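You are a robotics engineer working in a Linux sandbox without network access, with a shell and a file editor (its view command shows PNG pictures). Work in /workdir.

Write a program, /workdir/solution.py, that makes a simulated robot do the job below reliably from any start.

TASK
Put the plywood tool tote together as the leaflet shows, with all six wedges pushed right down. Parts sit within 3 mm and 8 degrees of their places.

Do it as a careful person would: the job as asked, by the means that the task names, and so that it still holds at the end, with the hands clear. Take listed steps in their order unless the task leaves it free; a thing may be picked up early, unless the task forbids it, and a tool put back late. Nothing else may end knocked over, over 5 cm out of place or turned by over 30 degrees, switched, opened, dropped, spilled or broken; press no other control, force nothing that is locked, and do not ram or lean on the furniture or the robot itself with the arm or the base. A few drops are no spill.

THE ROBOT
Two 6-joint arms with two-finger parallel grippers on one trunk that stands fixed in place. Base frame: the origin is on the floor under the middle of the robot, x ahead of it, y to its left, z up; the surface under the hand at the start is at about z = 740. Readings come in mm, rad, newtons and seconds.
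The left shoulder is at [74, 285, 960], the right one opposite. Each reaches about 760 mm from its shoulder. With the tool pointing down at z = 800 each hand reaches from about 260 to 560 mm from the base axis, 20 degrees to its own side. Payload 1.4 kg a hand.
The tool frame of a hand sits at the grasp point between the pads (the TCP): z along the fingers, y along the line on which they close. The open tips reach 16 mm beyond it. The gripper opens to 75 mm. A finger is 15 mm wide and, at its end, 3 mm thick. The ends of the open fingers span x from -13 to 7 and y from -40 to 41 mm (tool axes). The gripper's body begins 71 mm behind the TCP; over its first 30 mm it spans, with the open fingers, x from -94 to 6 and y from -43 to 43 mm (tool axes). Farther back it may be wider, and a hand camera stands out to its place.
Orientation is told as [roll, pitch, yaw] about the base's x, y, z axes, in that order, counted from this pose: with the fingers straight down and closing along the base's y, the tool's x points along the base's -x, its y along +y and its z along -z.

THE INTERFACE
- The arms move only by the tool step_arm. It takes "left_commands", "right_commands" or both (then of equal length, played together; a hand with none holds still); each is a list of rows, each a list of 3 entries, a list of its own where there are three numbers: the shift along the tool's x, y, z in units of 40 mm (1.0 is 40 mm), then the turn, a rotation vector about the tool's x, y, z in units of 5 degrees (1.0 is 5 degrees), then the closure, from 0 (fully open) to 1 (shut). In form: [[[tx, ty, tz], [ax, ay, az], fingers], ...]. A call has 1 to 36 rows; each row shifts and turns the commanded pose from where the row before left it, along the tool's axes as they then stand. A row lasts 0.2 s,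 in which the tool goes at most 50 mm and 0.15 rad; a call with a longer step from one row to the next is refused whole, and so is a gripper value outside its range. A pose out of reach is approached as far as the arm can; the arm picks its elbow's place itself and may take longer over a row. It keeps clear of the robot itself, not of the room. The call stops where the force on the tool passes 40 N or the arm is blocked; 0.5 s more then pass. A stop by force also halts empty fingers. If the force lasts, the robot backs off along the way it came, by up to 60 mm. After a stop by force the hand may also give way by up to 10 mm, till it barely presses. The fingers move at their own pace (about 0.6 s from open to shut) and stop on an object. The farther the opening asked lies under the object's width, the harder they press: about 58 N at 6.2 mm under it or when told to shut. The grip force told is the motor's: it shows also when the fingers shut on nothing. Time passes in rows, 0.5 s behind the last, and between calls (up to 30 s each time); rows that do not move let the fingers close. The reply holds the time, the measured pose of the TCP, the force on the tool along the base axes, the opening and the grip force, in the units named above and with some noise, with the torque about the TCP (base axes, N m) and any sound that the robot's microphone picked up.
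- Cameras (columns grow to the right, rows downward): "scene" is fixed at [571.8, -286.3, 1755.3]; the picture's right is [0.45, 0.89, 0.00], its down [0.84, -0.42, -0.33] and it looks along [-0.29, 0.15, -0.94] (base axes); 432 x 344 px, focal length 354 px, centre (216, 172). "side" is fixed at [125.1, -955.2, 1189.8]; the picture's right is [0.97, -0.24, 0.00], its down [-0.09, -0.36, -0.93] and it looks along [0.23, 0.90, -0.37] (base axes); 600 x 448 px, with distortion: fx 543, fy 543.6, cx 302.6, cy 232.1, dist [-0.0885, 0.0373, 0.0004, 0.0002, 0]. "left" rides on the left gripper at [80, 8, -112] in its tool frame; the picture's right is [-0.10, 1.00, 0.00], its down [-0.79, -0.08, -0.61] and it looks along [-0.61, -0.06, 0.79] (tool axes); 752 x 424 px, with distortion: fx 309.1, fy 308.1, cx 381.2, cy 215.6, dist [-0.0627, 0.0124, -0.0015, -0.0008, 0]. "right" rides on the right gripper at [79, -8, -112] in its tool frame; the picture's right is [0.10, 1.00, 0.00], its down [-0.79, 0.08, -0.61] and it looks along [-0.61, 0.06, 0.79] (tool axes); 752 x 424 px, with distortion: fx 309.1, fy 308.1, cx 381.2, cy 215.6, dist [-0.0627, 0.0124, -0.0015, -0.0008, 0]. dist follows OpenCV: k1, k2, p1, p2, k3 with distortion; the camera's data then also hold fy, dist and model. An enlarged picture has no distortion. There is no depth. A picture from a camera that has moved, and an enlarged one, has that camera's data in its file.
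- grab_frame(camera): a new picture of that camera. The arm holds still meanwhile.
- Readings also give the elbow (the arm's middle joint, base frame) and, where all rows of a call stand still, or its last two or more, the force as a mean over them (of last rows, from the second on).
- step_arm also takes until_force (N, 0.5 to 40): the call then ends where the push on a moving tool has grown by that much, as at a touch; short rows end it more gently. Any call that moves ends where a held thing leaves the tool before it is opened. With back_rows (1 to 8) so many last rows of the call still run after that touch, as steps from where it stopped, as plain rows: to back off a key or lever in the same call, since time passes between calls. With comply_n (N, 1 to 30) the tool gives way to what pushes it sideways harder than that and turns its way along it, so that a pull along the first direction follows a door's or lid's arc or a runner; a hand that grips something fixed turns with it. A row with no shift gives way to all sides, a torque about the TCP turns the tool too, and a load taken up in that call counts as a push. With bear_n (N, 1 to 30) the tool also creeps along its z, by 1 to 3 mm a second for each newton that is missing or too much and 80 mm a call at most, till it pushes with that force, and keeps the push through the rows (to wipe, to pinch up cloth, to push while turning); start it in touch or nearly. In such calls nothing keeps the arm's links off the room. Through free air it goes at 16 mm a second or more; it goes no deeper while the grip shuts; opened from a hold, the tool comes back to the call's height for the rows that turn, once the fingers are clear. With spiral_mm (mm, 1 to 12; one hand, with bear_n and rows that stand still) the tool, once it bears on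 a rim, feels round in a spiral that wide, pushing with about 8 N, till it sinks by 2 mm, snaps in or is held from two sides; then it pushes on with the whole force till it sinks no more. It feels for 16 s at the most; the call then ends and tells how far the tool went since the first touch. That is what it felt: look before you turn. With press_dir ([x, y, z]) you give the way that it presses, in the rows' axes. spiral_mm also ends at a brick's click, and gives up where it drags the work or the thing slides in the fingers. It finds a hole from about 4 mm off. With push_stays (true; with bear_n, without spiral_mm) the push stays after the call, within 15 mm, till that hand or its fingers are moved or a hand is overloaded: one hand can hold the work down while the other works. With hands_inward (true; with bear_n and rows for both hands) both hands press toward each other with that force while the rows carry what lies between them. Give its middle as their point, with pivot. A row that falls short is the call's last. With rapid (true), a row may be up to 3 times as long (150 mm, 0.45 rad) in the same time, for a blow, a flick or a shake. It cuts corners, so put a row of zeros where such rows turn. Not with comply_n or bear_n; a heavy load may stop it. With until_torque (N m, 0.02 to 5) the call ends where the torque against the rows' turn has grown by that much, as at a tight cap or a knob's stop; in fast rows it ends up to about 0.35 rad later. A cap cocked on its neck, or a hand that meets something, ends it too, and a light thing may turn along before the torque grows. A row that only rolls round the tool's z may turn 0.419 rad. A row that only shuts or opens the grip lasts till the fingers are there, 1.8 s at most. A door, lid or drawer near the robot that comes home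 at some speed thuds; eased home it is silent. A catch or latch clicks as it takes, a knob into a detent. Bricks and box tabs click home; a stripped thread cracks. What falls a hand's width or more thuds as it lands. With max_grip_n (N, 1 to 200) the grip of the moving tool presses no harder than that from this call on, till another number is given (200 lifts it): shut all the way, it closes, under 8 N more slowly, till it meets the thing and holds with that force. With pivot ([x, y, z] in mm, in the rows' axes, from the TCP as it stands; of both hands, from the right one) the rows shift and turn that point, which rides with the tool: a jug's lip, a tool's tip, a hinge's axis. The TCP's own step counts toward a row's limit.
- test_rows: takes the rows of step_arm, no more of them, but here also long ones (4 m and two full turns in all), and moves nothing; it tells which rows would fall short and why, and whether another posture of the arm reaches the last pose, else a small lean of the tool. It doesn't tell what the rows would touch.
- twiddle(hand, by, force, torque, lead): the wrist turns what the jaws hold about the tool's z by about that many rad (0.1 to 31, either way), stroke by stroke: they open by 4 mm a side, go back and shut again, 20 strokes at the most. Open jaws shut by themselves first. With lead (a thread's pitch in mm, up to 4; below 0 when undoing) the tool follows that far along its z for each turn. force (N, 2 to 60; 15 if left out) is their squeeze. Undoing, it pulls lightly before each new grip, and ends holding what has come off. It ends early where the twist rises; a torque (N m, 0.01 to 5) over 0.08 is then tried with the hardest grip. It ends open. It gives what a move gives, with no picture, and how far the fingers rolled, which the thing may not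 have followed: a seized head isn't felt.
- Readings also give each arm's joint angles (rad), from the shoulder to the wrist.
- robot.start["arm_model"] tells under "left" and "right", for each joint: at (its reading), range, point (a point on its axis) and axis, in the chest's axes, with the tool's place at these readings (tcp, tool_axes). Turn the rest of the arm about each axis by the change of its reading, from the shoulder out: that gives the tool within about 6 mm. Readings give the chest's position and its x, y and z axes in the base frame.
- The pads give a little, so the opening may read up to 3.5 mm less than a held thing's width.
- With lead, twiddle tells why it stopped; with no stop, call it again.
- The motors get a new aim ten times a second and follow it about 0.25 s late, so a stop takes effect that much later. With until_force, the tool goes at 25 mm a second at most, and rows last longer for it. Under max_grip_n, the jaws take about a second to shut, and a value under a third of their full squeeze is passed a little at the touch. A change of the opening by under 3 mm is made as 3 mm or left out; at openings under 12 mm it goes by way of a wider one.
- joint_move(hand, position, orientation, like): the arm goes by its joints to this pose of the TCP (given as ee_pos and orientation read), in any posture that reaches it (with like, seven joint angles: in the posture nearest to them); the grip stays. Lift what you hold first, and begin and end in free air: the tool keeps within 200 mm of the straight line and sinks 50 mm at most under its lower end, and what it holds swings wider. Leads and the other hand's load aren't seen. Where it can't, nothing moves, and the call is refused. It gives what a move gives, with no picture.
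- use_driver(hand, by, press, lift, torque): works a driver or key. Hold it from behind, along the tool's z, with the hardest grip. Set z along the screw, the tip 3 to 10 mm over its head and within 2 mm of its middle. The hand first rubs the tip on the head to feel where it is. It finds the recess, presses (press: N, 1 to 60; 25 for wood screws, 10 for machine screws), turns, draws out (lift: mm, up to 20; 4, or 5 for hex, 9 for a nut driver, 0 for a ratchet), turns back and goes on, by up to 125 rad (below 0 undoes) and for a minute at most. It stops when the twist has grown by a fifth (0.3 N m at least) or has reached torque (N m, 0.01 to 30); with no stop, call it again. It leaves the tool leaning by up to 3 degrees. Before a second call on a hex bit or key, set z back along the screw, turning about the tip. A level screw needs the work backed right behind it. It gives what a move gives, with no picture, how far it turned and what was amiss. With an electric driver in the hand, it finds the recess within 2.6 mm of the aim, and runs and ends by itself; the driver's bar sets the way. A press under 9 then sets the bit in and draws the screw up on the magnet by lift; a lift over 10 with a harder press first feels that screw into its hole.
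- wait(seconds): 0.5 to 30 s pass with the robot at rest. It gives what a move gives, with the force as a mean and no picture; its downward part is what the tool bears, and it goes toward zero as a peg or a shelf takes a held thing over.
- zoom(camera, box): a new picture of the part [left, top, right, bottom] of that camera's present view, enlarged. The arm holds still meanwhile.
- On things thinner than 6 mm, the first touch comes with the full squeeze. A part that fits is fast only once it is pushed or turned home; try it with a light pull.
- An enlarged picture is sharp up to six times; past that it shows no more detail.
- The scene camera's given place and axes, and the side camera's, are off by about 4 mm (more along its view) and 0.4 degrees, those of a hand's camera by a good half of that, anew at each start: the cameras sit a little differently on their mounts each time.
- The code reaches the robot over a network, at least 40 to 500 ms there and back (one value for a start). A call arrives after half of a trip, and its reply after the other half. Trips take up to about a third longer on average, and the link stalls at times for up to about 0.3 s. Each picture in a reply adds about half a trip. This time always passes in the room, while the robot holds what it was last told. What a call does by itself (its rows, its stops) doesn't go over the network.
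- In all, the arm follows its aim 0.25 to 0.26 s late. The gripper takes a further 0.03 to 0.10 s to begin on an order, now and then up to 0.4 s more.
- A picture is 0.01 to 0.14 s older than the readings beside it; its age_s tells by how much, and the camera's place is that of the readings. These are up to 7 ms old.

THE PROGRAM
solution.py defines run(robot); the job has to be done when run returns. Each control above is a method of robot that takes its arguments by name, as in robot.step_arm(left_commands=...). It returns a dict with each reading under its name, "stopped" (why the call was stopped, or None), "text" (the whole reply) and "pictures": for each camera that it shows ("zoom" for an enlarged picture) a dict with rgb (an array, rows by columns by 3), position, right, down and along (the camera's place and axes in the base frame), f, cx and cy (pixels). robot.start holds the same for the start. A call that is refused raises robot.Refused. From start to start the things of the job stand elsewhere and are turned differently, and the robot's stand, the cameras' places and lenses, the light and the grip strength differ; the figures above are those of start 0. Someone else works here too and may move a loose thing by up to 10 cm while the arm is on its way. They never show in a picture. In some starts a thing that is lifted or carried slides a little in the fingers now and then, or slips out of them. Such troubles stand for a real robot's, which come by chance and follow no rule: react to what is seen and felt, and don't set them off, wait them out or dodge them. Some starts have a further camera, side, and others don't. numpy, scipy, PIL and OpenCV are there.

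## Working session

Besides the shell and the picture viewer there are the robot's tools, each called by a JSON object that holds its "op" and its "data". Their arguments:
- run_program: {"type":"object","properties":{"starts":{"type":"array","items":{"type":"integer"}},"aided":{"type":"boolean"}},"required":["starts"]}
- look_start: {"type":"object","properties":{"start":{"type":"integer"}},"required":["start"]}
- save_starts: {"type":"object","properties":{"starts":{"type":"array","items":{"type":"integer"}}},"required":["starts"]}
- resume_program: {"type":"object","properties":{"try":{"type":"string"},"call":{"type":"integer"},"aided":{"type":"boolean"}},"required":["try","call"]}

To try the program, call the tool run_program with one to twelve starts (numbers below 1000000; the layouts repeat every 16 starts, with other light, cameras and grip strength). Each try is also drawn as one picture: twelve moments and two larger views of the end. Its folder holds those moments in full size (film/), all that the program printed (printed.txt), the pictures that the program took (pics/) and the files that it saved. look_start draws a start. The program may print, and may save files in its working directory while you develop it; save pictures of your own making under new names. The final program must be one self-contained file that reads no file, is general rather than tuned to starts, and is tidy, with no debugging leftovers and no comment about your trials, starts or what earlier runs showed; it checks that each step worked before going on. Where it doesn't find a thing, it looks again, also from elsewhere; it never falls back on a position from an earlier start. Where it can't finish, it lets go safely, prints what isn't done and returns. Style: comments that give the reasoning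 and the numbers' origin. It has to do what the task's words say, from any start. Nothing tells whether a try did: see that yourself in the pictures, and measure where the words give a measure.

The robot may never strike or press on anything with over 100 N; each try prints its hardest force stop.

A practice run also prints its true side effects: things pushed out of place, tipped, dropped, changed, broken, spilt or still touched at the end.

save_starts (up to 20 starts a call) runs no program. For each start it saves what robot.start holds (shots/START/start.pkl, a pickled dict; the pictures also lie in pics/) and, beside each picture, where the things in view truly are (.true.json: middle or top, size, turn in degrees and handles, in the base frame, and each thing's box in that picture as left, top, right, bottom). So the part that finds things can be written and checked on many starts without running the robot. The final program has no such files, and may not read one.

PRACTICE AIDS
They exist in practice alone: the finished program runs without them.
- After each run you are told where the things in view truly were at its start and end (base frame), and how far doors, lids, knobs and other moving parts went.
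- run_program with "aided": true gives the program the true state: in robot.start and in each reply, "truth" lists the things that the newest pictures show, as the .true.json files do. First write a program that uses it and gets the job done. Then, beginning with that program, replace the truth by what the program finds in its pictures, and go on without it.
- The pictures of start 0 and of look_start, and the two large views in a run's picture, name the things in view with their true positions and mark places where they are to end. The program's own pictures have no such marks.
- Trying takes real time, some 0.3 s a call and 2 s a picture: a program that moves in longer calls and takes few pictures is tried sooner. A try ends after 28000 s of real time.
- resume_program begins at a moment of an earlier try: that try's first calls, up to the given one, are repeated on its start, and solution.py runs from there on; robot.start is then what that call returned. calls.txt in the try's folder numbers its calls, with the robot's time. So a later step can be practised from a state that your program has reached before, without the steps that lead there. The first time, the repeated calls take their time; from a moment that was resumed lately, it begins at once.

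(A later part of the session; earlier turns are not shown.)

```bash
cd /workdir && cat src/e_arm.py; cat dev/t61.py dev/h.py dev/drive.py
```

```text
# ---------------------------------------------------------------------------
# The robot's own shape, in tool axes, measured in pictures of it
# ---------------------------------------------------------------------------

FINGERTIP = 16.0        # beyond the TCP
# Sections of a finger: z, x of the flat side, x of the web's edge, inner and outer y.
FINGER_CUTS = np.array([(16, 5.1, -6.6, 0, 3.1), (-11, 5.5, -30.9, 1, 7.9), (-50, 6.4, -62.6, 3, 23.2)])


def finger_shape(sign):
    rings = [box(web, flat, sign * inner, sign * outer, z, z) for z, flat, web, inner, outer in FINGER_CUTS]
    base = box(-96, 7, sign * 3, sign * 24, -66, -50)
    shape = Shape([np.vstack(rings[:2]), np.vstack(rings[1:]), base], 3, least=4)
    # Only the long edges near the tip are sharp enough to be fitted.
    e = shape.edge
    shape.edge = e[(np.abs(e[:, 5]) > 0.3) & (e[:, 2] > np.where(e[:, 0] > 0, -50, -30))]
    return shape


def finger_points():
    """Points on both faces of the finger on the +y side, 8 mm apart at most so that no ply slips between."""
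    back = np.array([-16, -9, -2, 4, 11, 20, 30, 41, 48, 53, 63])
    webs = np.array([-7, -13, -19, -25, -32, -40, -50, -63, -78, -96, -96])
    points = []
    for z, web in zip(-back, webs):
        flat, inner, outer = (np.interp(-z, -FINGER_CUTS[:, 0], FINGER_CUTS[:, i]) for i in (1, 3, 4))
        points += [(x, y, z) for x in np.linspace(web, flat, int((flat - web) / 8) + 2) for y in (inner, outer)]
    return np.array(points)


FINGERS = [finger_shape(1), finger_shape(-1)]
FINGER_POINTS = finger_points()
PALM = Shape([box(-96, 8, -45, 45, -88, -63), box(-73, -15, -27, 27, -195, -88)])
STALK = Shape([box(-15, 72, -10, 10, -126, -116), box(71, 102, -19, 19, -137, -105)])
# Rails, motor, stalk and camera as balls: x, y, z, radius.
PALM_BALLS = np.array([(x, y, -76, 13) for x in np.linspace(-85, -4, 6) for y in np.linspace(-33, 33, 5)] +
                      [(-44, 0, z, 31) for z in (-105, -130, -155, -180)] + [(-84, 0, -95, 16)] +
                      [(x, 0, -121, 11) for x in (-5, 15, 35, 55)] + [(87, y, -121, 18) for y in (-8, 8)])


def hand_balls(opening, count):
    """Centres (count, m, 3) and radii (m) of a hand's balls in tool axes; the fingers' are points."""
    finger = FINGER_POINTS + np.broadcast_to(opening, count)[:, None, None] * Y / 2
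    centres = np.concatenate([finger, finger * (1, -1, 1), np.tile(PALM_BALLS[:, :3], (count, 1, 1))], 1)
    return centres, np.r_[np.zeros(2 * len(FINGER_POINTS)), PALM_BALLS[:, 3]]


# Upper arm, forearm and wrist, each with x along it from its first joint and y along that joint's axis.
LINKS = [Shape([box(-45, 305, -42, 42, -38, 38)]), Shape([box(0, 285, -38, 38, -35, 50)]),
         Shape([box(0, 107, -34, 34, -30, 97)])]
# The beam that carries the arms, with their two mounts and the post of the head.
TRUNK = Shape([box(-80, 165, -432, 432, -165, -110), box(-80, -10, -35, 35, -110, 600),
               box(10, 115, 245, 355, -110, 0), box(10, 115, -355, -245, -110, 0)])


# ---------------------------------------------------------------------------
# An arm: where its hand truly is, and how it is moved
# ---------------------------------------------------------------------------

STIFFNESS = np.array([80, 80, 80, 10, 10, 10.0])        # N m/rad, from pressing on the table
# Shaking the aim by a little more than each joint's friction lag keeps the joints
# from sticking. The signs make neighbouring joints cancel at the TCP.
SHAKE = np.array([0.55, 1.5, -1.0, 1.2, -1.2, 1.1]) * DEG
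LEAD = np.array([0.1, 0.2, 0.3, 0.1, 0.1, 0.1]) * DEG       # what a shaken joint still trails by as it goes
SHIFT_TURN = np.r_[1, 1, 1, DEG, DEG, DEG]
# The error between read and true pose: usual value and spread of each group of six
# numbers, from fitting the hand cameras' poses in many postures.
ERRORS = np.array([
    (np.r_[0, 0, 0, 0, -0.8, 0] * SHIFT_TURN, np.r_[5, 4, 2.5, 0.3, 0.4, 0.4] * SHIFT_TURN),    # the arm's foot
    (np.zeros(6), np.r_[0.5, 0.6, 0.8, 1.3, 2, 2.7] * DEG),                                     # joint zeros
    (np.r_[0.15, 0.04, 0.03, 0.4, 0.6, 0.35] * DEG, np.r_[0.1, 0.02, 0.02, 0.15, 0.25, 0.2] * DEG),     # give per N m
    (np.r_[0.14, 0, 0, 0.06, 0.04, 0.04] * DEG, np.r_[0.06, 0.01, 0.01, 0.03, 0.04, 0.04] * DEG),       # play
    (np.zeros(6), np.r_[0.7, 0.7, 1, 0.25, 0.25, 0.25] * SHIFT_TURN),                           # the hand on the wrist
    (np.zeros(6), np.r_[0.6, 0.6, 0.6, 0.13, 0.13, 0.13] * SHIFT_TURN)])                        # the rest, near here
HERE = slice(30, 36)


def holding_torques(q):
    """What the motors need to carry the arm (N m); the masses are estimates."""
    T, points, axes = forward(q, np.zeros(3))
    places = np.stack([points[..., 1:3, :].mean(-2), points[..., 2:4, :].mean(-2), points[..., 4, :],
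                       T[..., :3, :] @ (-44, 0, -105, 1)], -2)
    masses = np.array([1.2, 1.0, 0.5, 0.9]) * (np.array([1, 2, 3, 5]) >= np.arange(6)[:, None])
    moments = masses @ places - masses.sum(1)[:, None] * points
    return 9.81e-3 * (cross(moments, Z) * axes).sum(-1)


def link_frames(q, foot):
    """Frames of the three LINKS: (..., 3, 4, 4)."""
    _, points, axes = forward(q, foot)
    x = points[..., 2:5, :] - points[..., 1:4, :]
    x /= norm(x, axis=-1, keepdims=True)
    y = axes[..., 1:4, :]
    T = np.zeros(x.shape[:-1] + (4, 4))
    T[..., :3, :] = np.stack([x, y, cross(x, y), points[..., 1:4, :]], -1)
    T[..., 3, 3] = 1
    return T


def camera_pose(data):
    u, _, v = np.linalg.svd(np.array([data["right"], data["down"], data["along"]]).T)
    return pose(data["position"], u @ v)


def eased(count):
    """count steps from 0 to 1 that begin and end at half pace."""
    pace = np.ones(count)
    pace[[0, -1]] = 0.5
    return np.cumsum(pace) / pace.sum()


class Arm:
    def __init__(self, robot, side):
        start = robot.start
        self.robot, self.side, self.other = robot, side, None
        self.sign = 1 if side == "left" else -1
        self.foot = np.array(start["chest position"]) + np.array(start["arm_model"][side]["point"][0]) * (1, 1, 0)
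        self.error, self.doubt = ERRORS[:, 0].flatten(), np.diag(ERRORS[:, 1].flatten() ** 2)
        self.hand = Body(side + " hand", PALM, margin=2)
        self.camera = Body(side, None, inv(self.read_pose(start)) @ camera_pose(start["pictures"][side]), self.hand)
        self.fingers = [Body("finger", shape, parent=self.hand, margin=1) for shape in FINGERS]
        self.stalk = Body("stalk", STALK, parent=self.hand, margin=3)
        self.links = [Body("link", shape, margin=8) for shape in LINKS]
        self.bodies = [self.hand, self.stalk] + self.fingers + self.links
        self.q = self.aim = inverse(self.read_pose(start), self.foot)
        self.bias = np.zeros(6)     # what the aim has to lie beyond the angles wanted
        self.push = np.zeros(6)     # and what it lies farther still, to press on something
        self.opening, self.held, self.grasp = 75.0, None, None
        self.lie = None             # the held part's pose in the hand when that was last surely known
        self.goal, self.tries = None, 0     # the seat that the held part is meant for, and how often that was tried
        self.way_out = None         # in a tight place, the pose to which the hand can go straight back
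        self.failures = []          # poses at which a move has failed
        self.busy = False           # holding something down, or about to set a part in
        self.note(start)
        # The open fingers, always in view, show how the camera sits on the hand.
        fingers = [Body("finger", finger.shape, finger.T) for finger in self.fingers]
        fit = Fit([Picture(start["pictures"][side], self.camera)], fingers, fingers, {self.camera: loose(2.3, 0.23)})
        if not fit.agrees(fingers, 60, 0.6):
            fit.undo()

    def read_pose(self, reply):
        R = Rotation.from_euler("xyz", reply[self.side + "_orientation"]).as_matrix()
        return pose(reply[self.side + "_ee_pos"], R @ TOOL_DOWN)

    def note(self, reply):
        """Takes in new readings. What pictures told about the error just here fades with the way gone."""
        q = inverse(self.read_pose(reply), self.foot)
        gone = np.abs(q - self.q).max()
        if gone > 0.15 * DEG:
            kept = 0.85 * np.exp(-gone / (25 * DEG))
            self.error[HERE] *= kept
            self.doubt[HERE] *= kept
            self.doubt[:, HERE] *= kept
            self.doubt[HERE, HERE] += (1 - kept ** 2) * np.diag(ERRORS[5, 1] ** 2)
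        self.q, self.gap, self.joints = q, reply[self.side + "_finger_gap"], list(reply[self.side + "_joint angles"])
        for finger, sign in zip(self.fingers, (1, -1)):
            finger.local = pose(Y * sign * self.gap / 2)
        self.show(q, self.aim - q)
        if self.held and self.held.shape is BAR:
            self.follow_roll()

    def holds_by_edges(self):
        return self.held.shape is BAR and self.grasp["width"] > 21

    def follow_roll(self):
        """A bar that is held by two opposite edges may roll onto a pair of faces at any time; the gap tells which."""
        if 12 < self.gap < self.grasp["width"] - 2:
            self.grasp["width"], axis = (20, Y) if self.gap > 17.5 else (16, Z)
            closing = self.lie[1, :3]
            turn = pose(R=rot(X * np.arcsin(cross(closing, axis * np.sign(closing @ axis))[0])))
            self.grasp["T"], self.lie = turn @ self.grasp["T"], self.lie @ inv(turn)
            if self.held:
                self.held.local = self.lie

    def show(self, q, strain=0):
        """Puts the arm's bodies where they are at these readings."""
        self.hand.T = self.true_pose(q, strain)
        for link, T in zip(self.links, link_frames(q + self.error[6:12], self.foot)):
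            link.T = T

    def _model(self, q, strain):
        base, zeros, give, play, wrist, here = self.error.reshape(6, 6)
        torque = STIFFNESS * strain + holding_torques(q)
        slack = np.tanh(torque / (STIFFNESS * 0.25 * DEG))      # play is taken up within a quarter degree of strain
        q = q + zeros - give * torque - play * slack
        T = twisted(np.eye(4), base, self.foot) @ forward(q, self.foot)[0] @ pose(wrist[:3], rot(wrist[3:]))
        T[..., :3, :3] = rot(here[3:]) @ T[..., :3, :3]
        T[..., :3, 3] += here[:3]
        return T, q, torque, slack

    def true_pose(self, q, strain=0):
        return self._model(q, strain)[0]

    def _slopes(self):
        """How the hand's twist depends on the error's numbers."""
        T, q, torque, slack = self._model(self.q, self.aim - self.q)
        J = jacobian(q, self.foot)
        return np.hstack([loose(1, 1 / DEG, None, self.foot - T[:3, 3]), J, -J * torque, -J * slack,
                          loose(1, 1 / DEG, T), np.eye(6)])

    def looseness(self):
        H = self._slopes()
        return np.linalg.cholesky(H @ self.doubt @ H.T)

    def learn(self, basis, z, spread):
        """A Kalman step: a fit has found the hand at basis @ z from where it was thought to be."""
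        gain = self.doubt @ self._slopes().T @ inv(basis).T
        self.error = self.error + gain @ z
        self.doubt = self.doubt - gain @ (np.eye(6) - spread) @ gain.T
        self.show(self.q, self.aim - self.q)

    def reach(self, T, rounds=1, nearest=False):
        """The readings at which the hand truly is at the poses T."""
        q = inverse(T, self.foot, True) - self.error[6:12]
        for left in range(rounds)[::-1]:
            q = inverse(T @ inv(self.true_pose(q, self.bias)) @ forward(q, self.foot)[0], self.foot, nearest or left)
        return q

    def angles(self, T):
        """The readings for one pose; where a joint is at its end, 5 mm and 3 degrees off it will do."""
        q = np.clip(self.reach(T, 3, True), LOWEST - DEG, HIGHEST + DEG)
        miss = difference(self.true_pose(q, self.bias), T)
        if norm(miss[:3]) > 5 or norm(miss[3:]) > 3 * DEG:
            raise Trouble(f"the {self.side} hand can't reach {T[:3, 3].round()}")
        return q

    def run(self, path):
        """Plays aims, one a row. Returns why it was stopped, or None."""
        poses = [forward(self.aim, self.foot)[0]]
        for a, b in zip([self.aim] + list(path), path):
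            step = difference(forward(b, self.foot)[0], poses[-1])
            count = int(max(norm(step[:3]) / 45, norm(step[3:]) / 0.135)) + 1     # a tenth under a row's limits
            poses += list(forward(a + np.outer(np.arange(1, count + 1) / count, b - a), self.foot)[0])
        steps = [inv(a) @ b for a, b in zip(poses, poses[1:])]
        rows = [[(s[:3, 3] / 40).tolist(), (rotvec(s) / (5 * DEG)).tolist(), 1 - self.opening / 75] for s in steps]
        for first in range(0, len(rows), 36):
            reply = self.robot.step_arm(**{self.side + "_commands": rows[first:first + 36]})
            self.aim = inverse(poses[min(first + 36, len(rows))], self.foot)
            self.note(reply)
            self.other.note(reply)
            if reply["stopped"] or "out of reach" in reply["text"]:
                self.reset_aim()
                return reply["stopped"] or f"the {self.side} hand has fallen short of its aim"
        return None

    def reset_aim(self):
        """After a stop or a row that fell short the aim is unknown; a move by the joints to where the hand is sets it anew."""
        self.aim, self.bias, self.push = self.q, np.zeros(6), np.zeros(6)
        T = forward(self.q, self.foot)[0]
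        orientation = Rotation.from_matrix(T[:3, :3] @ TOOL_DOWN).as_euler("xyz")
        try:
            self.note(self.robot.joint_move(hand=self.side, position=T[:3, 3].tolist(), orientation=orientation.tolist(), like=self.joints))
        except self.robot.Refused:
            pass

    def follow(self, corners, room):
        """Moves by the joints through the corners. The arm trails by over a row and so cuts
        them; that is why it goes more slowly where room(angles) is scarce."""
        if not self.held and self.gap > self.opening + 5:       # the robot keeps off its body with the fingers as a call finds them
            self.run([self.aim])
        if self.is_astray():
            self.reset_aim()
        corners = np.array([self.q] + list(corners))
        fine = np.vstack([corners[:1]] + [np.linspace(a, b, 9)[1:] for a, b in zip(corners, corners[1:])])
        poses = forward(fine, self.foot)[0]
        steps = np.array([difference(b, a) for a, b in zip(poses, poses[1:])])
        rows = np.maximum(norm(steps[:, :3], axis=1) / 40, norm(steps[:, 3:], axis=1) / 0.125)
        rows = np.r_[0, np.cumsum(rows / np.clip(room((fine[1:] + fine[:-1]) / 2) / 30, 0.3, 1))]
        self.bias = self.bias * np.exp(-rows[-1] / 15)
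        at = eased(int(rows[-1]) + 2) * rows[-1]
        path = np.stack([np.interp(at, rows, column) for column in fine.T], 1)
        stopped = self.run([q + self.allowance(q) for q in path])
        if stopped or not self.is_astray():
            return stopped
        self.reset_aim()
        miss = difference(poses[-1], forward(self.q, self.foot)[0])
        if norm(miss[:3]) > 25 or norm(miss[3:]) > 8 * DEG:
            return f"the {self.side} hand hasn't got to its aim"
        return self.run([path[-1] + self.allowance(path[-1])])

    def is_astray(self):
        """In free air friction holds a joint back by under 2 degrees. A row that the robot bends round
        its own body is not always reported, but all later rows then start from another pose."""
        return np.abs(self.aim - self.q - self.allowance(self.q)).max() > 2.2 * DEG

    def allowance(self, q):
        """What the aim has to lie beyond the angles q for the soft joints to get there with their load."""
        if not self.held:
            return self.bias
        lever = forward(q, self.foot)[0][:3, :3] @ apply(self.held.local, self.held.shape.middle)
        return self.bias + self.yielding(q, WEIGHTS[self.held.shape] * Z, lever)

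    def yielding(self, q, force, lever):
        """How far the joints give under a force that acts at lever from the TCP."""
        return jacobian(q, self.foot).T @ np.r_[force, cross(lever, force)] / 1000 / STIFFNESS

    def line(self, T, pace=20.0, shake=0.0, calm=0, force=np.zeros(3), point=None):
        """Moves straight to the true pose T at pace mm a row, shaking the aim by a share of SHAKE;
        calm more rows let the shaking die down there. It then presses at the point with force (N)."""
        start = self.hand.T
        way = difference(T, start)
        count = int(max(norm(way[:3]), 300 * norm(way[3:])) / pace) + 1
        path = [self.angles(twisted(start, way * share)) for share in eased(count)]
        path = np.array(path + path[-1:] * (calm + bool(shake)))
        push = self.yielding(path[-1], force, FINGERTIP * T[:3, 2] if point is None else point - T[:3, 3])
        J = jacobian(path[-1], self.foot)
        # The soft wrist needs an aim far beyond the touch; at 120 mm or 20 degrees the robot calls it blocked.
        push /= max(1, norm(J[:3] @ push) / 85, norm(J[3:] @ push) / (14 * DEG))
        swings = np.r_[np.full(count, shake), np.linspace(shake, 0.2 * shake, calm), [0] * bool(shake)]
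        swings *= (-1) ** np.arange(len(path))
        rising = np.minimum(np.arange(1, len(path) + 1) / min(max(count, 4), len(path)), 1)
        pushes, self.push = self.push + np.outer(rising, push - self.push), push
        lead = np.outer(np.arange(len(path)) < count, LEAD * np.tanh((path[-1] - self.q) / (0.4 * DEG)))
        return self.run(path + self.allowance(path[-1]) + np.outer(swings, SHAKE) + lead + pushes)

    def stir(self, axis, radius):
        """Takes the aim twice round a circle about the axis, as one feels for an opening."""
        rows = np.arange(1, 21)
        size = np.minimum(np.minimum(rows, rows[-1] - rows) / 3, 1)
        spoke = radius * unit(cross(axis, X + Z))       # neither an upright nor a level axis lies along this
        circle = [np.r_[rot(axis * row * np.pi / 4) @ spoke, 0, 0, 0] for row in rows]
        swings = np.linalg.solve(jacobian(self.q, self.foot), np.transpose(circle)).T + np.outer((-1) ** rows, SHAKE)
        return self.run(self.aim + size[:, None] * swings)

    def settle(self, T, miss, tries=3):
        """Comes to rest at T, again and again till miss() is under 1."""
        for _ in range(tries):
            stopped = self.line(T, 10, 1.0, 6)
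            if stopped:
                return stopped
            if miss() < 1:
                break
            if norm(self.hand.T[:3, 3] - T[:3, 3]) > 12:        # twice what friction and load explain
                return "the hand has met something"
            # What is left is part load and part chance, so only a share of it goes into the bias.
            self.bias = np.clip(self.bias + 0.7 * (self.angles(T) - self.q), -1.5 * DEG, 1.5 * DEG)
        return None

    def relax(self):
        """Takes the strain out, so that nothing springs when the fingers open."""
        self.push = np.zeros(6)
        return self.run([(self.aim + self.q) / 2, self.q + self.allowance(self.q)])

    def set_opening(self, opening):
        self.opening = opening
        return self.run([self.aim])

    def has_hold(self):
        return -3.8 < self.gap - self.grasp["width"] < 2        # the pads give by up to 3.5 mm

    def balls(self, q, opening, load=True):
        """The arm at angles q (n, 6) as balls: centres (n, m, 3) and radii (m)."""
        T, q = self._model(np.atleast_2d(q), 0)[:2]
        local, radii = hand_balls(opening, len(q))
        if load and self.held:
            outline = apply(self.held.local, self.held.shape.outline)
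            local = np.concatenate([local, np.tile(outline, (len(q), 1, 1))], 1)
            radii = np.r_[radii, np.zeros(len(outline))]
        _, joints, axes = forward(q, self.foot + self.error[:3])
        along = np.linspace(0.2, 1, 5)[:, None]
        links = [joints[:, None, 1] + (0.5 + along / 2) * (joints[:, None, 2] - joints[:, None, 1]),
                 joints[:, None, 2] + along * (joints[:, None, 3] - joints[:, None, 2]),
                 joints[:, None, 4] + 62 * axes[:, None, 4]]
        return np.concatenate([carried(T, local)] + links, 1), np.r_[radii, np.full(11, 45.0)]


from h import *
offline()
cases=[('034_start17',473),('034_start31',171),('036_start56',190),('034_start17',482),('034_start31',185),('036_start56',194)]
ims=[]
for r,n in [cases[int(a)] for a in sys.argv[1:]]:
    job,p,x,k=load(f'/workdir/runs/{r}/p{n:04d}.pkl');part=job.missing[0];t0=time.time()
    last=load(sorted(f for f in glob.glob(f'/workdir/runs/{r}/ck_*.pkl') if int(f.split('_')[-1][:-4])==({'034_start17':470,'034_start31':168,'036_start56':163}[r]))[0])
    pp=([a.held for a in last.arms if a.held]+last.missing)[0]
    point=np.r_[apply(pp.T,pp.shape.middle)[:2],TABLE+40];print(r,part.name,point)
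    T=job.fallen_poses(p,part,point,180);print(len(T),time.time()-t0)
    if T:
        part.T=T[0];f=Fit([p],[part],job.hiders()+[part],{},0);ims.append(overlay(f,0,420/p.size[1]))
sheet(ims,'../tmp/m.png',3)
"""dev harness: records calls, saves overlays of fits, checkpoints"""
import lib,copyreg,traceback,io
from lib import *
_names={id(v):k for k,v in vars(lib).items() if isinstance(v,Shape)}
for i,s in enumerate(FINGERS): _names[id(s)]=f'FINGERS[{i}]'
for i,s in enumerate(LINKS): _names[id(s)]=f'LINKS[{i}]'
def _shape(n): return eval(n,vars(lib))
copyreg.pickle(Shape,lambda s:(_shape,(_names[id(s)],)))
def _shape_name(s): return _names.get(id(s))
def _none(): return None
class Spy:
    def __init__(s,robot):
        s.robot=robot;s.start=robot.start;s.Refused=robot.Refused;s.n=0;s.time=robot.start['time'];s.last=robot.start;s.truth=robot.start.get('truth');s.log=[];s.worst=0
    def __reduce__(s): return (_none,())
    def __getattr__(s,name):
        f=getattr(s.robot,name)
        def call(**k):
            s.n+=1
            r=f(**k);s.time=r.get('time',s.time)
            if 'left_ee_pos' in r: s.last=r
            if r.get('truth') is not None and r.get('pictures'): s.truth=r['truth']
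            if r.get('stopped'): say('  !! stopped:',r['stopped'])
            t=r.get('text','')
            for line in t.splitlines():
                if 'sound' in line.lower() or 'hear' in line.lower(): say('  !! ',line[:150])
            s.log.append((s.n,name,k,{a:b for a,b in r.items() if a not in('pictures','truth')}))
            return r
        return call
spy=None;LOG=None;OV=True;count=[0]
def say(*a):
    LOG.write(f'[{spy.n:4d} {spy.time:6.1f}] '+' '.join(str(x) for x in a)+'\n');LOG.flush()
lib.say=say
_fit=Bench.fit
def fit(self,pictures,free=None,tries=2,**k):
    before={t:t.T for t in self.things+[a.hand for a in self.arms]};t0=time.process_time()
    pre=dumps((self,pictures,free,tries,k)) if OV=='keep' else None
    f=_fit(self,pictures,free,tries,**k)
    count[0]+=1;tag=f'{spy.n:04d}_{count[0]%10}'
    txt=[]
    for b in f.free:
        if b in before:
            d=difference(b.T,before[b])
            if norm(d[:3])>1 or norm(d[3:])>DEG: txt.append(f'{b.name[:5]}:{d[:3].round(1).tolist()}{(d[3:]/DEG).round(1).tolist()}'.replace(' ',''))
    sup=' '.join(f'{b.name[:3]}{f.seen(b)[0]}/{f.seen(b)[1]*100:.0f}' for b in f.shown if f.seen(b)[0]>8 and (f.seen(b)[1]<.6 or (free and b in free) or b.name=='floor'))
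    say(f'  fit {tag} {"".join(p.camera.name[0] for p in pictures)} {time.process_time()-t0:.1f}s',' '.join(txt),'|',sup)
    if OV:
        ims=[overlay(f,i) for i in range(len(pictures))]
        h=max(i.shape[0] for i in ims)
        cv2.imwrite(f'o{tag}.jpg',np.hstack([np.pad(i,((0,h-i.shape[0]),(0,0),(0,0))) for i in ims])[...,::-1],[1,88])
        if pre: open(f'f{tag}.pkl','wb').write(pre)
    return f
Bench.fit=fit
def _pic(camera,rgb,f,centre,dist,size):
    d={'f':f[0],'fy':f[1],'cx':centre[0]+.5,'cy':centre[1]+.5,'dist':dist,'size':size}
    if rgb is not None: d['rgb']=cv2.imdecode(rgb,1)
    return Picture(d,camera)
copyreg.pickle(Picture,lambda p:(_pic,(p.camera,None if p.rgb is None else cv2.imencode('.png',p.rgb)[1],p.f,p.centre,p.dist,p.size)))
def dumps(x): return pickle.dumps(x)
def keep(name,x): open(name+'.pkl','wb').write(dumps(x))
def load(path): return pickle.load(open(path,'rb'))
def attach(job,robot):
    job.robot=robot
    for a in job.arms: a.robot=robot
def begin(robot):
    global spy,LOG
    spy=Spy(robot);LOG=open('log.txt','w');return spy
def offline():
    global spy,LOG,OV
    class S: n=0;time=0
    spy=S();LOG=sys.stdout;OV=False
_picture=Bench.picture
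PICS=[]
def picture(self,*a,**k):
    p=_picture(self,*a,**k)
    if OV=='keep': keep(f'p{spy.n:04d}',(self,p,a,k))
    return p
Bench.picture=picture
def guarded(f):
    try: f()
    except Exception:
        say(traceback.format_exc());print(traceback.format_exc().strip().splitlines()[-1][:200])
    keep('calls',spy.log)

_run=Arm.run
def run_(self,path):
    r=_run(self,path)
    if VERBOSE: say('      ran',len(path),'lag',((self.aim-self.q)/DEG).round(2),'F',spy.last[self.side+'_wrist_force'])
    return r
VERBOSE=False
Arm.run=run_

def patch(job):
    for a in job.arms:
        for k,v in dict(joints=None,failures=[],push=np.zeros(6),grasp=None,goal=None,tries=0,way_out=None,lie=a.held and a.held.local).items(): a.__dict__.setdefault(k,v)
    if not hasattr(job,'table_top'):
        feet=corners_of([job.block]+job.of(HOLDER));job.table_top=np.array([(feet[:,0].min(),feet[:,1].min()-190),(760,feet[:,1].max()+190)]);job.floor_place=job.floor.T
    if not getattr(job,'walls',0):
        feet=corners_of([job.block]+job.of(HOLDER));job.walls=[Body("wall", WALL, pose(Y * y)) for y in (feet[:, 1].min() - 460, feet[:, 1].max() + 460)]
    job.__dict__.setdefault('waiting',None);job.__dict__.setdefault('missing',[]);job.__dict__.setdefault('doubted',set())
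    if getattr(job,'steps',0) and not hasattr(job.steps[0][0],'kind'): job.steps=job.seats()
def surveyed(s):
    b=load(sorted(glob.glob(f'/workdir/runs/02[01]_start{s}/ck_*.pkl'))[0]);patch(b);return b
"""dev driver: runs the job with checkpoints; settings in /workdir/dev/cfg.py"""
import h
from h import *
class Enough(Exception): pass
def run(robot):
    cfg={};exec(open('/workdir/dev/cfg.py').read(),cfg)
    h.OV=cfg.get('OV',True)
    h.VERBOSE=cfg.get('VERBOSE',False)
    lib.MOST_TROUBLES=cfg.get('TROUBLES',25)
    robot=begin(robot)
    step=Job.step;n=[0]
    def stepped(job):
        if job.steps: keep(f'ck_{robot.n}',job);say('CHECKPOINT',robot.n,'cpu',round(time.process_time()))
        n[0]+=1
        if n[0]>cfg.get('STEPS',999): raise Enough('steps used')
        try: return step(job)
        except ValueError: say(traceback.format_exc());raise
    Job.step=stepped
    drop=cfg.get('DROP',{}).get(int(os.getcwd().split('start')[-1].split('_')[0]))
    if drop:
        bring=Worker.bring;seen=[]
        def dropping(job,arm,seat):
            if seat.kind==drop[0] and arm.held not in seen:
                seen.append(arm.held)
                if len(seen)==drop[1]:
                    way=job.best_way(arm,seat);T=shifted(way.at(way.depth+15),60*Z+4*way.aside())@inv(arm.held.local)
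                    q=arm.reach(T,2)
                    if not spare(q)>0: q=arm.angles(shifted(T,-20*Z))
                    job.make_room(arm,[T])
                    c=np.array([arm.q]+job.route(arm,q,job.obstacles(arm)));g=np.r_[0,np.cumsum(travel_time(c[1:],c[:-1]))];u=g[-1]*drop[2]
                    job.go_by(arm,list(c[1:][g[1:]<u])+[np.array([np.interp(u,g,x) for x in c.T])])
                    say('DEV DROP',arm.held.T[:3,3].round());arm.set_opening(40);arm.set_opening(0);raise Trouble('dev drop')
            return bring(job,arm,seat)
        Worker.bring=dropping
    def main():
        if cfg.get('RESUME'):
            job=load(cfg['RESUME']);attach(job,robot);patch(job);robot.n=int(cfg['RESUME'].split('_')[-1][:-4]);job.troubles=0
        else: job=Job(robot)
        if cfg.get('EXP'): exec(open(cfg['EXP']).read(),{**vars(h),'job':job,'robot':robot});return
        job.work();keep(f'end_{robot.n}',job)
    guarded(main)
```

```bash
cd /workdir && cat dev/ed.py; grep -n "in hand" runs/034_start31/log.txt | head -20; echo; grep -n "in hand\|TROUBLE" runs/036_start56/log.txt | head -20; echo; for r in 036_start50 036_start58 036_start43; do grep -A40 "===== \(end\|side\|divider\)" runs/$r/log.txt | grep -B1 "in hand" | grep -A1 " [lr] [0-9]" | grep "in hand" | sed 's/.*(//' | tr '\n' ' '; echo; done
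```

```text
def sub(f,a,b):
    f='/workdir/'+f if f.endswith('.py') else '/workdir/src/'+f+'.py'
    s=open(f).read(); assert s.count(a)==1,(f,s.count(a),a); open(f,'w').write(s.replace(a,b))
17:[  31   46.3]      in hand [ 2.  -0.1  0.1  0.4 -0.4 -0.4] (40, 1.0)
20:[  34   48.8]      in hand [ 2.   0.  -0.3  0.5 -0.2 -0.5] (80, 1.0)
23:[  37   50.8]      in hand [ 2.   0.1 -0.4  0.6 -0.1 -0.5] (80, 1.0)
26:[  40   56.3]      in hand [ 2.  -0.  -0.1  0.3 -0.6 -0.3] (40, 1.0)
29:[  42   59.0]      in hand [ 2.  -0.  -0.1  0.3 -0.7 -0.3] (40, 1.0)
32:[  44   61.8]      in hand [ 2.   0.  -0.1  0.3 -0.6 -0.3] (40, 1.0)
35:[  46   64.5]      in hand [ 2.   0.  -0.2  0.   0.  -0. ] (28, 1.0)
38:[  48   67.2]      in hand [ 2.   0.  -0.1 -0.  -0.1  0. ] (12, 1.0)
50:[  62   95.0]      in hand [ 0.7  0.  -0.8 -0.  -0.1  0.1] (36, 1.0)
53:[  65   99.7]      in hand [ 0.8  0.  -1.  -0.  -0.4  0.1] (72, 0.9861111111111112)
56:[  68  101.6]      in hand [ 0.8  0.  -0.9  0.  -0.3  0.1] (72, 0.9861111111111112)
59:[  70  105.0]      in hand [ 0.7  0.  -0.9  0.  -0.1  0. ] (36, 1.0)
71:[  84  121.9]      in hand [ 1.2  0.  -1.   0.1 -0.1 -0. ] (21, 1.0)
74:[  87  127.4]      in hand [ 0.9  0.1 -1.   0.1  0.4  0.1] (42, 1.0)
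77:[  90  129.7]      in hand [ 1.1  0.1 -0.9  0.1  0.1  0. ] (42, 1.0)
80:[  93  135.2]      in hand [ 1.   0.1 -0.8  0.1  0.7  0.1] (21, 1.0)
83:[  95  137.8]      in hand [ 1.   0.1 -0.9  0.1  0.5  0. ] (21, 1.0)
86:[  97  139.8]      in hand [ 1.   0.1 -0.9  0.1  0.5  0.1] (21, 1.0)
104:[ 121  178.1]      in hand [ 0.1  0.2  0.4 -0.1 -0.2 -0. ] (74, 0.8513513513513513)
107:[ 123  180.9]      in hand [ 0.2  0.2  0.3 -0.   0.2  0. ] (73, 0.8493150684931506)

17:[  31   43.2]      in hand [ 1.1  0.1  1.4 -0.   0.1 -0.4] (40, 1.0)
20:[  34   47.5]      in hand [ 1.   0.1  1.2 -0.   0.2 -0.3] (80, 1.0)
23:[  37   49.5]      in hand [ 1.1  0.   1.3 -0.1  0.3 -0.2] (80, 1.0)
26:[  39   52.7]      in hand [ 1.   0.1  1.3 -0.1  0.2 -0.3] (40, 1.0)
45:[  61   81.9]      in hand [ 0.6  0.2 -2.3 -0.2  0.   0.5] (35, 0.9714285714285714)
48:[  64   90.0]      in hand [ 0.8  0.1 -2.  -0.1 -0.2  0.3] (70, 0.9714285714285714)
51:[  67   91.9]      in hand [ 0.9  0.  -2.2 -0.2 -0.1  0.7] (70, 1.0)
54:[  69   95.0]      in hand [ 0.8  0.1 -2.1 -0.1 -0.1  0.3] (35, 0.9428571428571428)
57:[  71   97.7]      in hand [ 0.9  0.1 -2.2 -0.1  0.1  0.2] (27, 1.0)
60:[  73  100.0]      in hand [ 0.9  0.  -2.1 -0.   0.1  0. ] (21, 0.9047619047619048)
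84:[ 110  169.0]      in hand [ 1.1 -0.   0.6  0.4 -0.1  0.1] (74, 0.7432432432432432)
87:[ 112  171.8]      in hand [ 1.2 -0.   0.6  0.5 -0.1 -0.2] (74, 0.8648648648648649)
92:[ 120  184.7]      in hand [ 0.9 -0.   0.9  0.4 -0.2  0. ] (245, 0.9020408163265307)
95:[ 124  189.9]      in hand [ 0.8 -0.   0.8  0.4 -0.3  0.1] (220, 0.8454545454545455)
98:[ 129  196.3]      in hand [ 0.9  0.1  0.9  0.3 -0.2  0.2] (213, 0.8403755868544601)
102:[ 133  203.6]      in hand [ 0.7  0.   1.1  0.5 -0.8  0.1] (198, 0.8737373737373737)
105:[ 136  206.8]      in hand [ 0.8  0.1  1.   0.7 -0.8  0.1] (195, 0.8769230769230769)
119:[ 156  235.7]      in hand [-0.6  0.2  1.3 -0.2 -0.1  0.2] (67, 0.835820895522388)
123:[ 160  240.6]      in hand [-1.  -0.2 -1.4 -0.3  2.5 -0.3] (79, 0.5443037974683544)
125:[ 163  244.6] TROUBLE stopped in row 5 (right hand): the held thing left the tool; the commanded pose is now the measured one

74, 0.7972972972972973) 68, 0.8382352941176471) 67, 0.6567164179104478) 65, 0.7384615384615385) 41, 0.926829268292683) 55, 0.8) 54, 0.8518518518518519) 78, 0.8333333333333334) 78, 0.8846153846153846) 68, 0.8382352941176471) 67, 0.9402985074626866) 64, 0.90625) 60, 0.8833333333333333) 
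64, 0.765625) 65, 0.7692307692307693) 71, 0.8309859154929577) 81, 0.654320987654321) 78, 0.717948717948718) 52, 1.0) 77, 0.8961038961038961) 79, 0.8734177215189873) 73, 0.821917808219178) 72, 0.7638888888888888) 62, 0.8548387096774194) 62, 0.9032258064516129) 70, 0.9142857142857143) 68, 0.9558823529411765) 
67, 0.7313432835820896) 67, 0.6716417910447762) 65, 0.676923076923077) 63, 0.8253968253968254) 52, 1.0) 90, 0.9) 172, 0.8197674418604651) 63, 0.873015873015873) 63, 0.873015873015873) 58, 0.8103448275862069) 55, 0.8545454545454545) 52, 0.9423076923076923) 54, 0.9259259259259259) 
```

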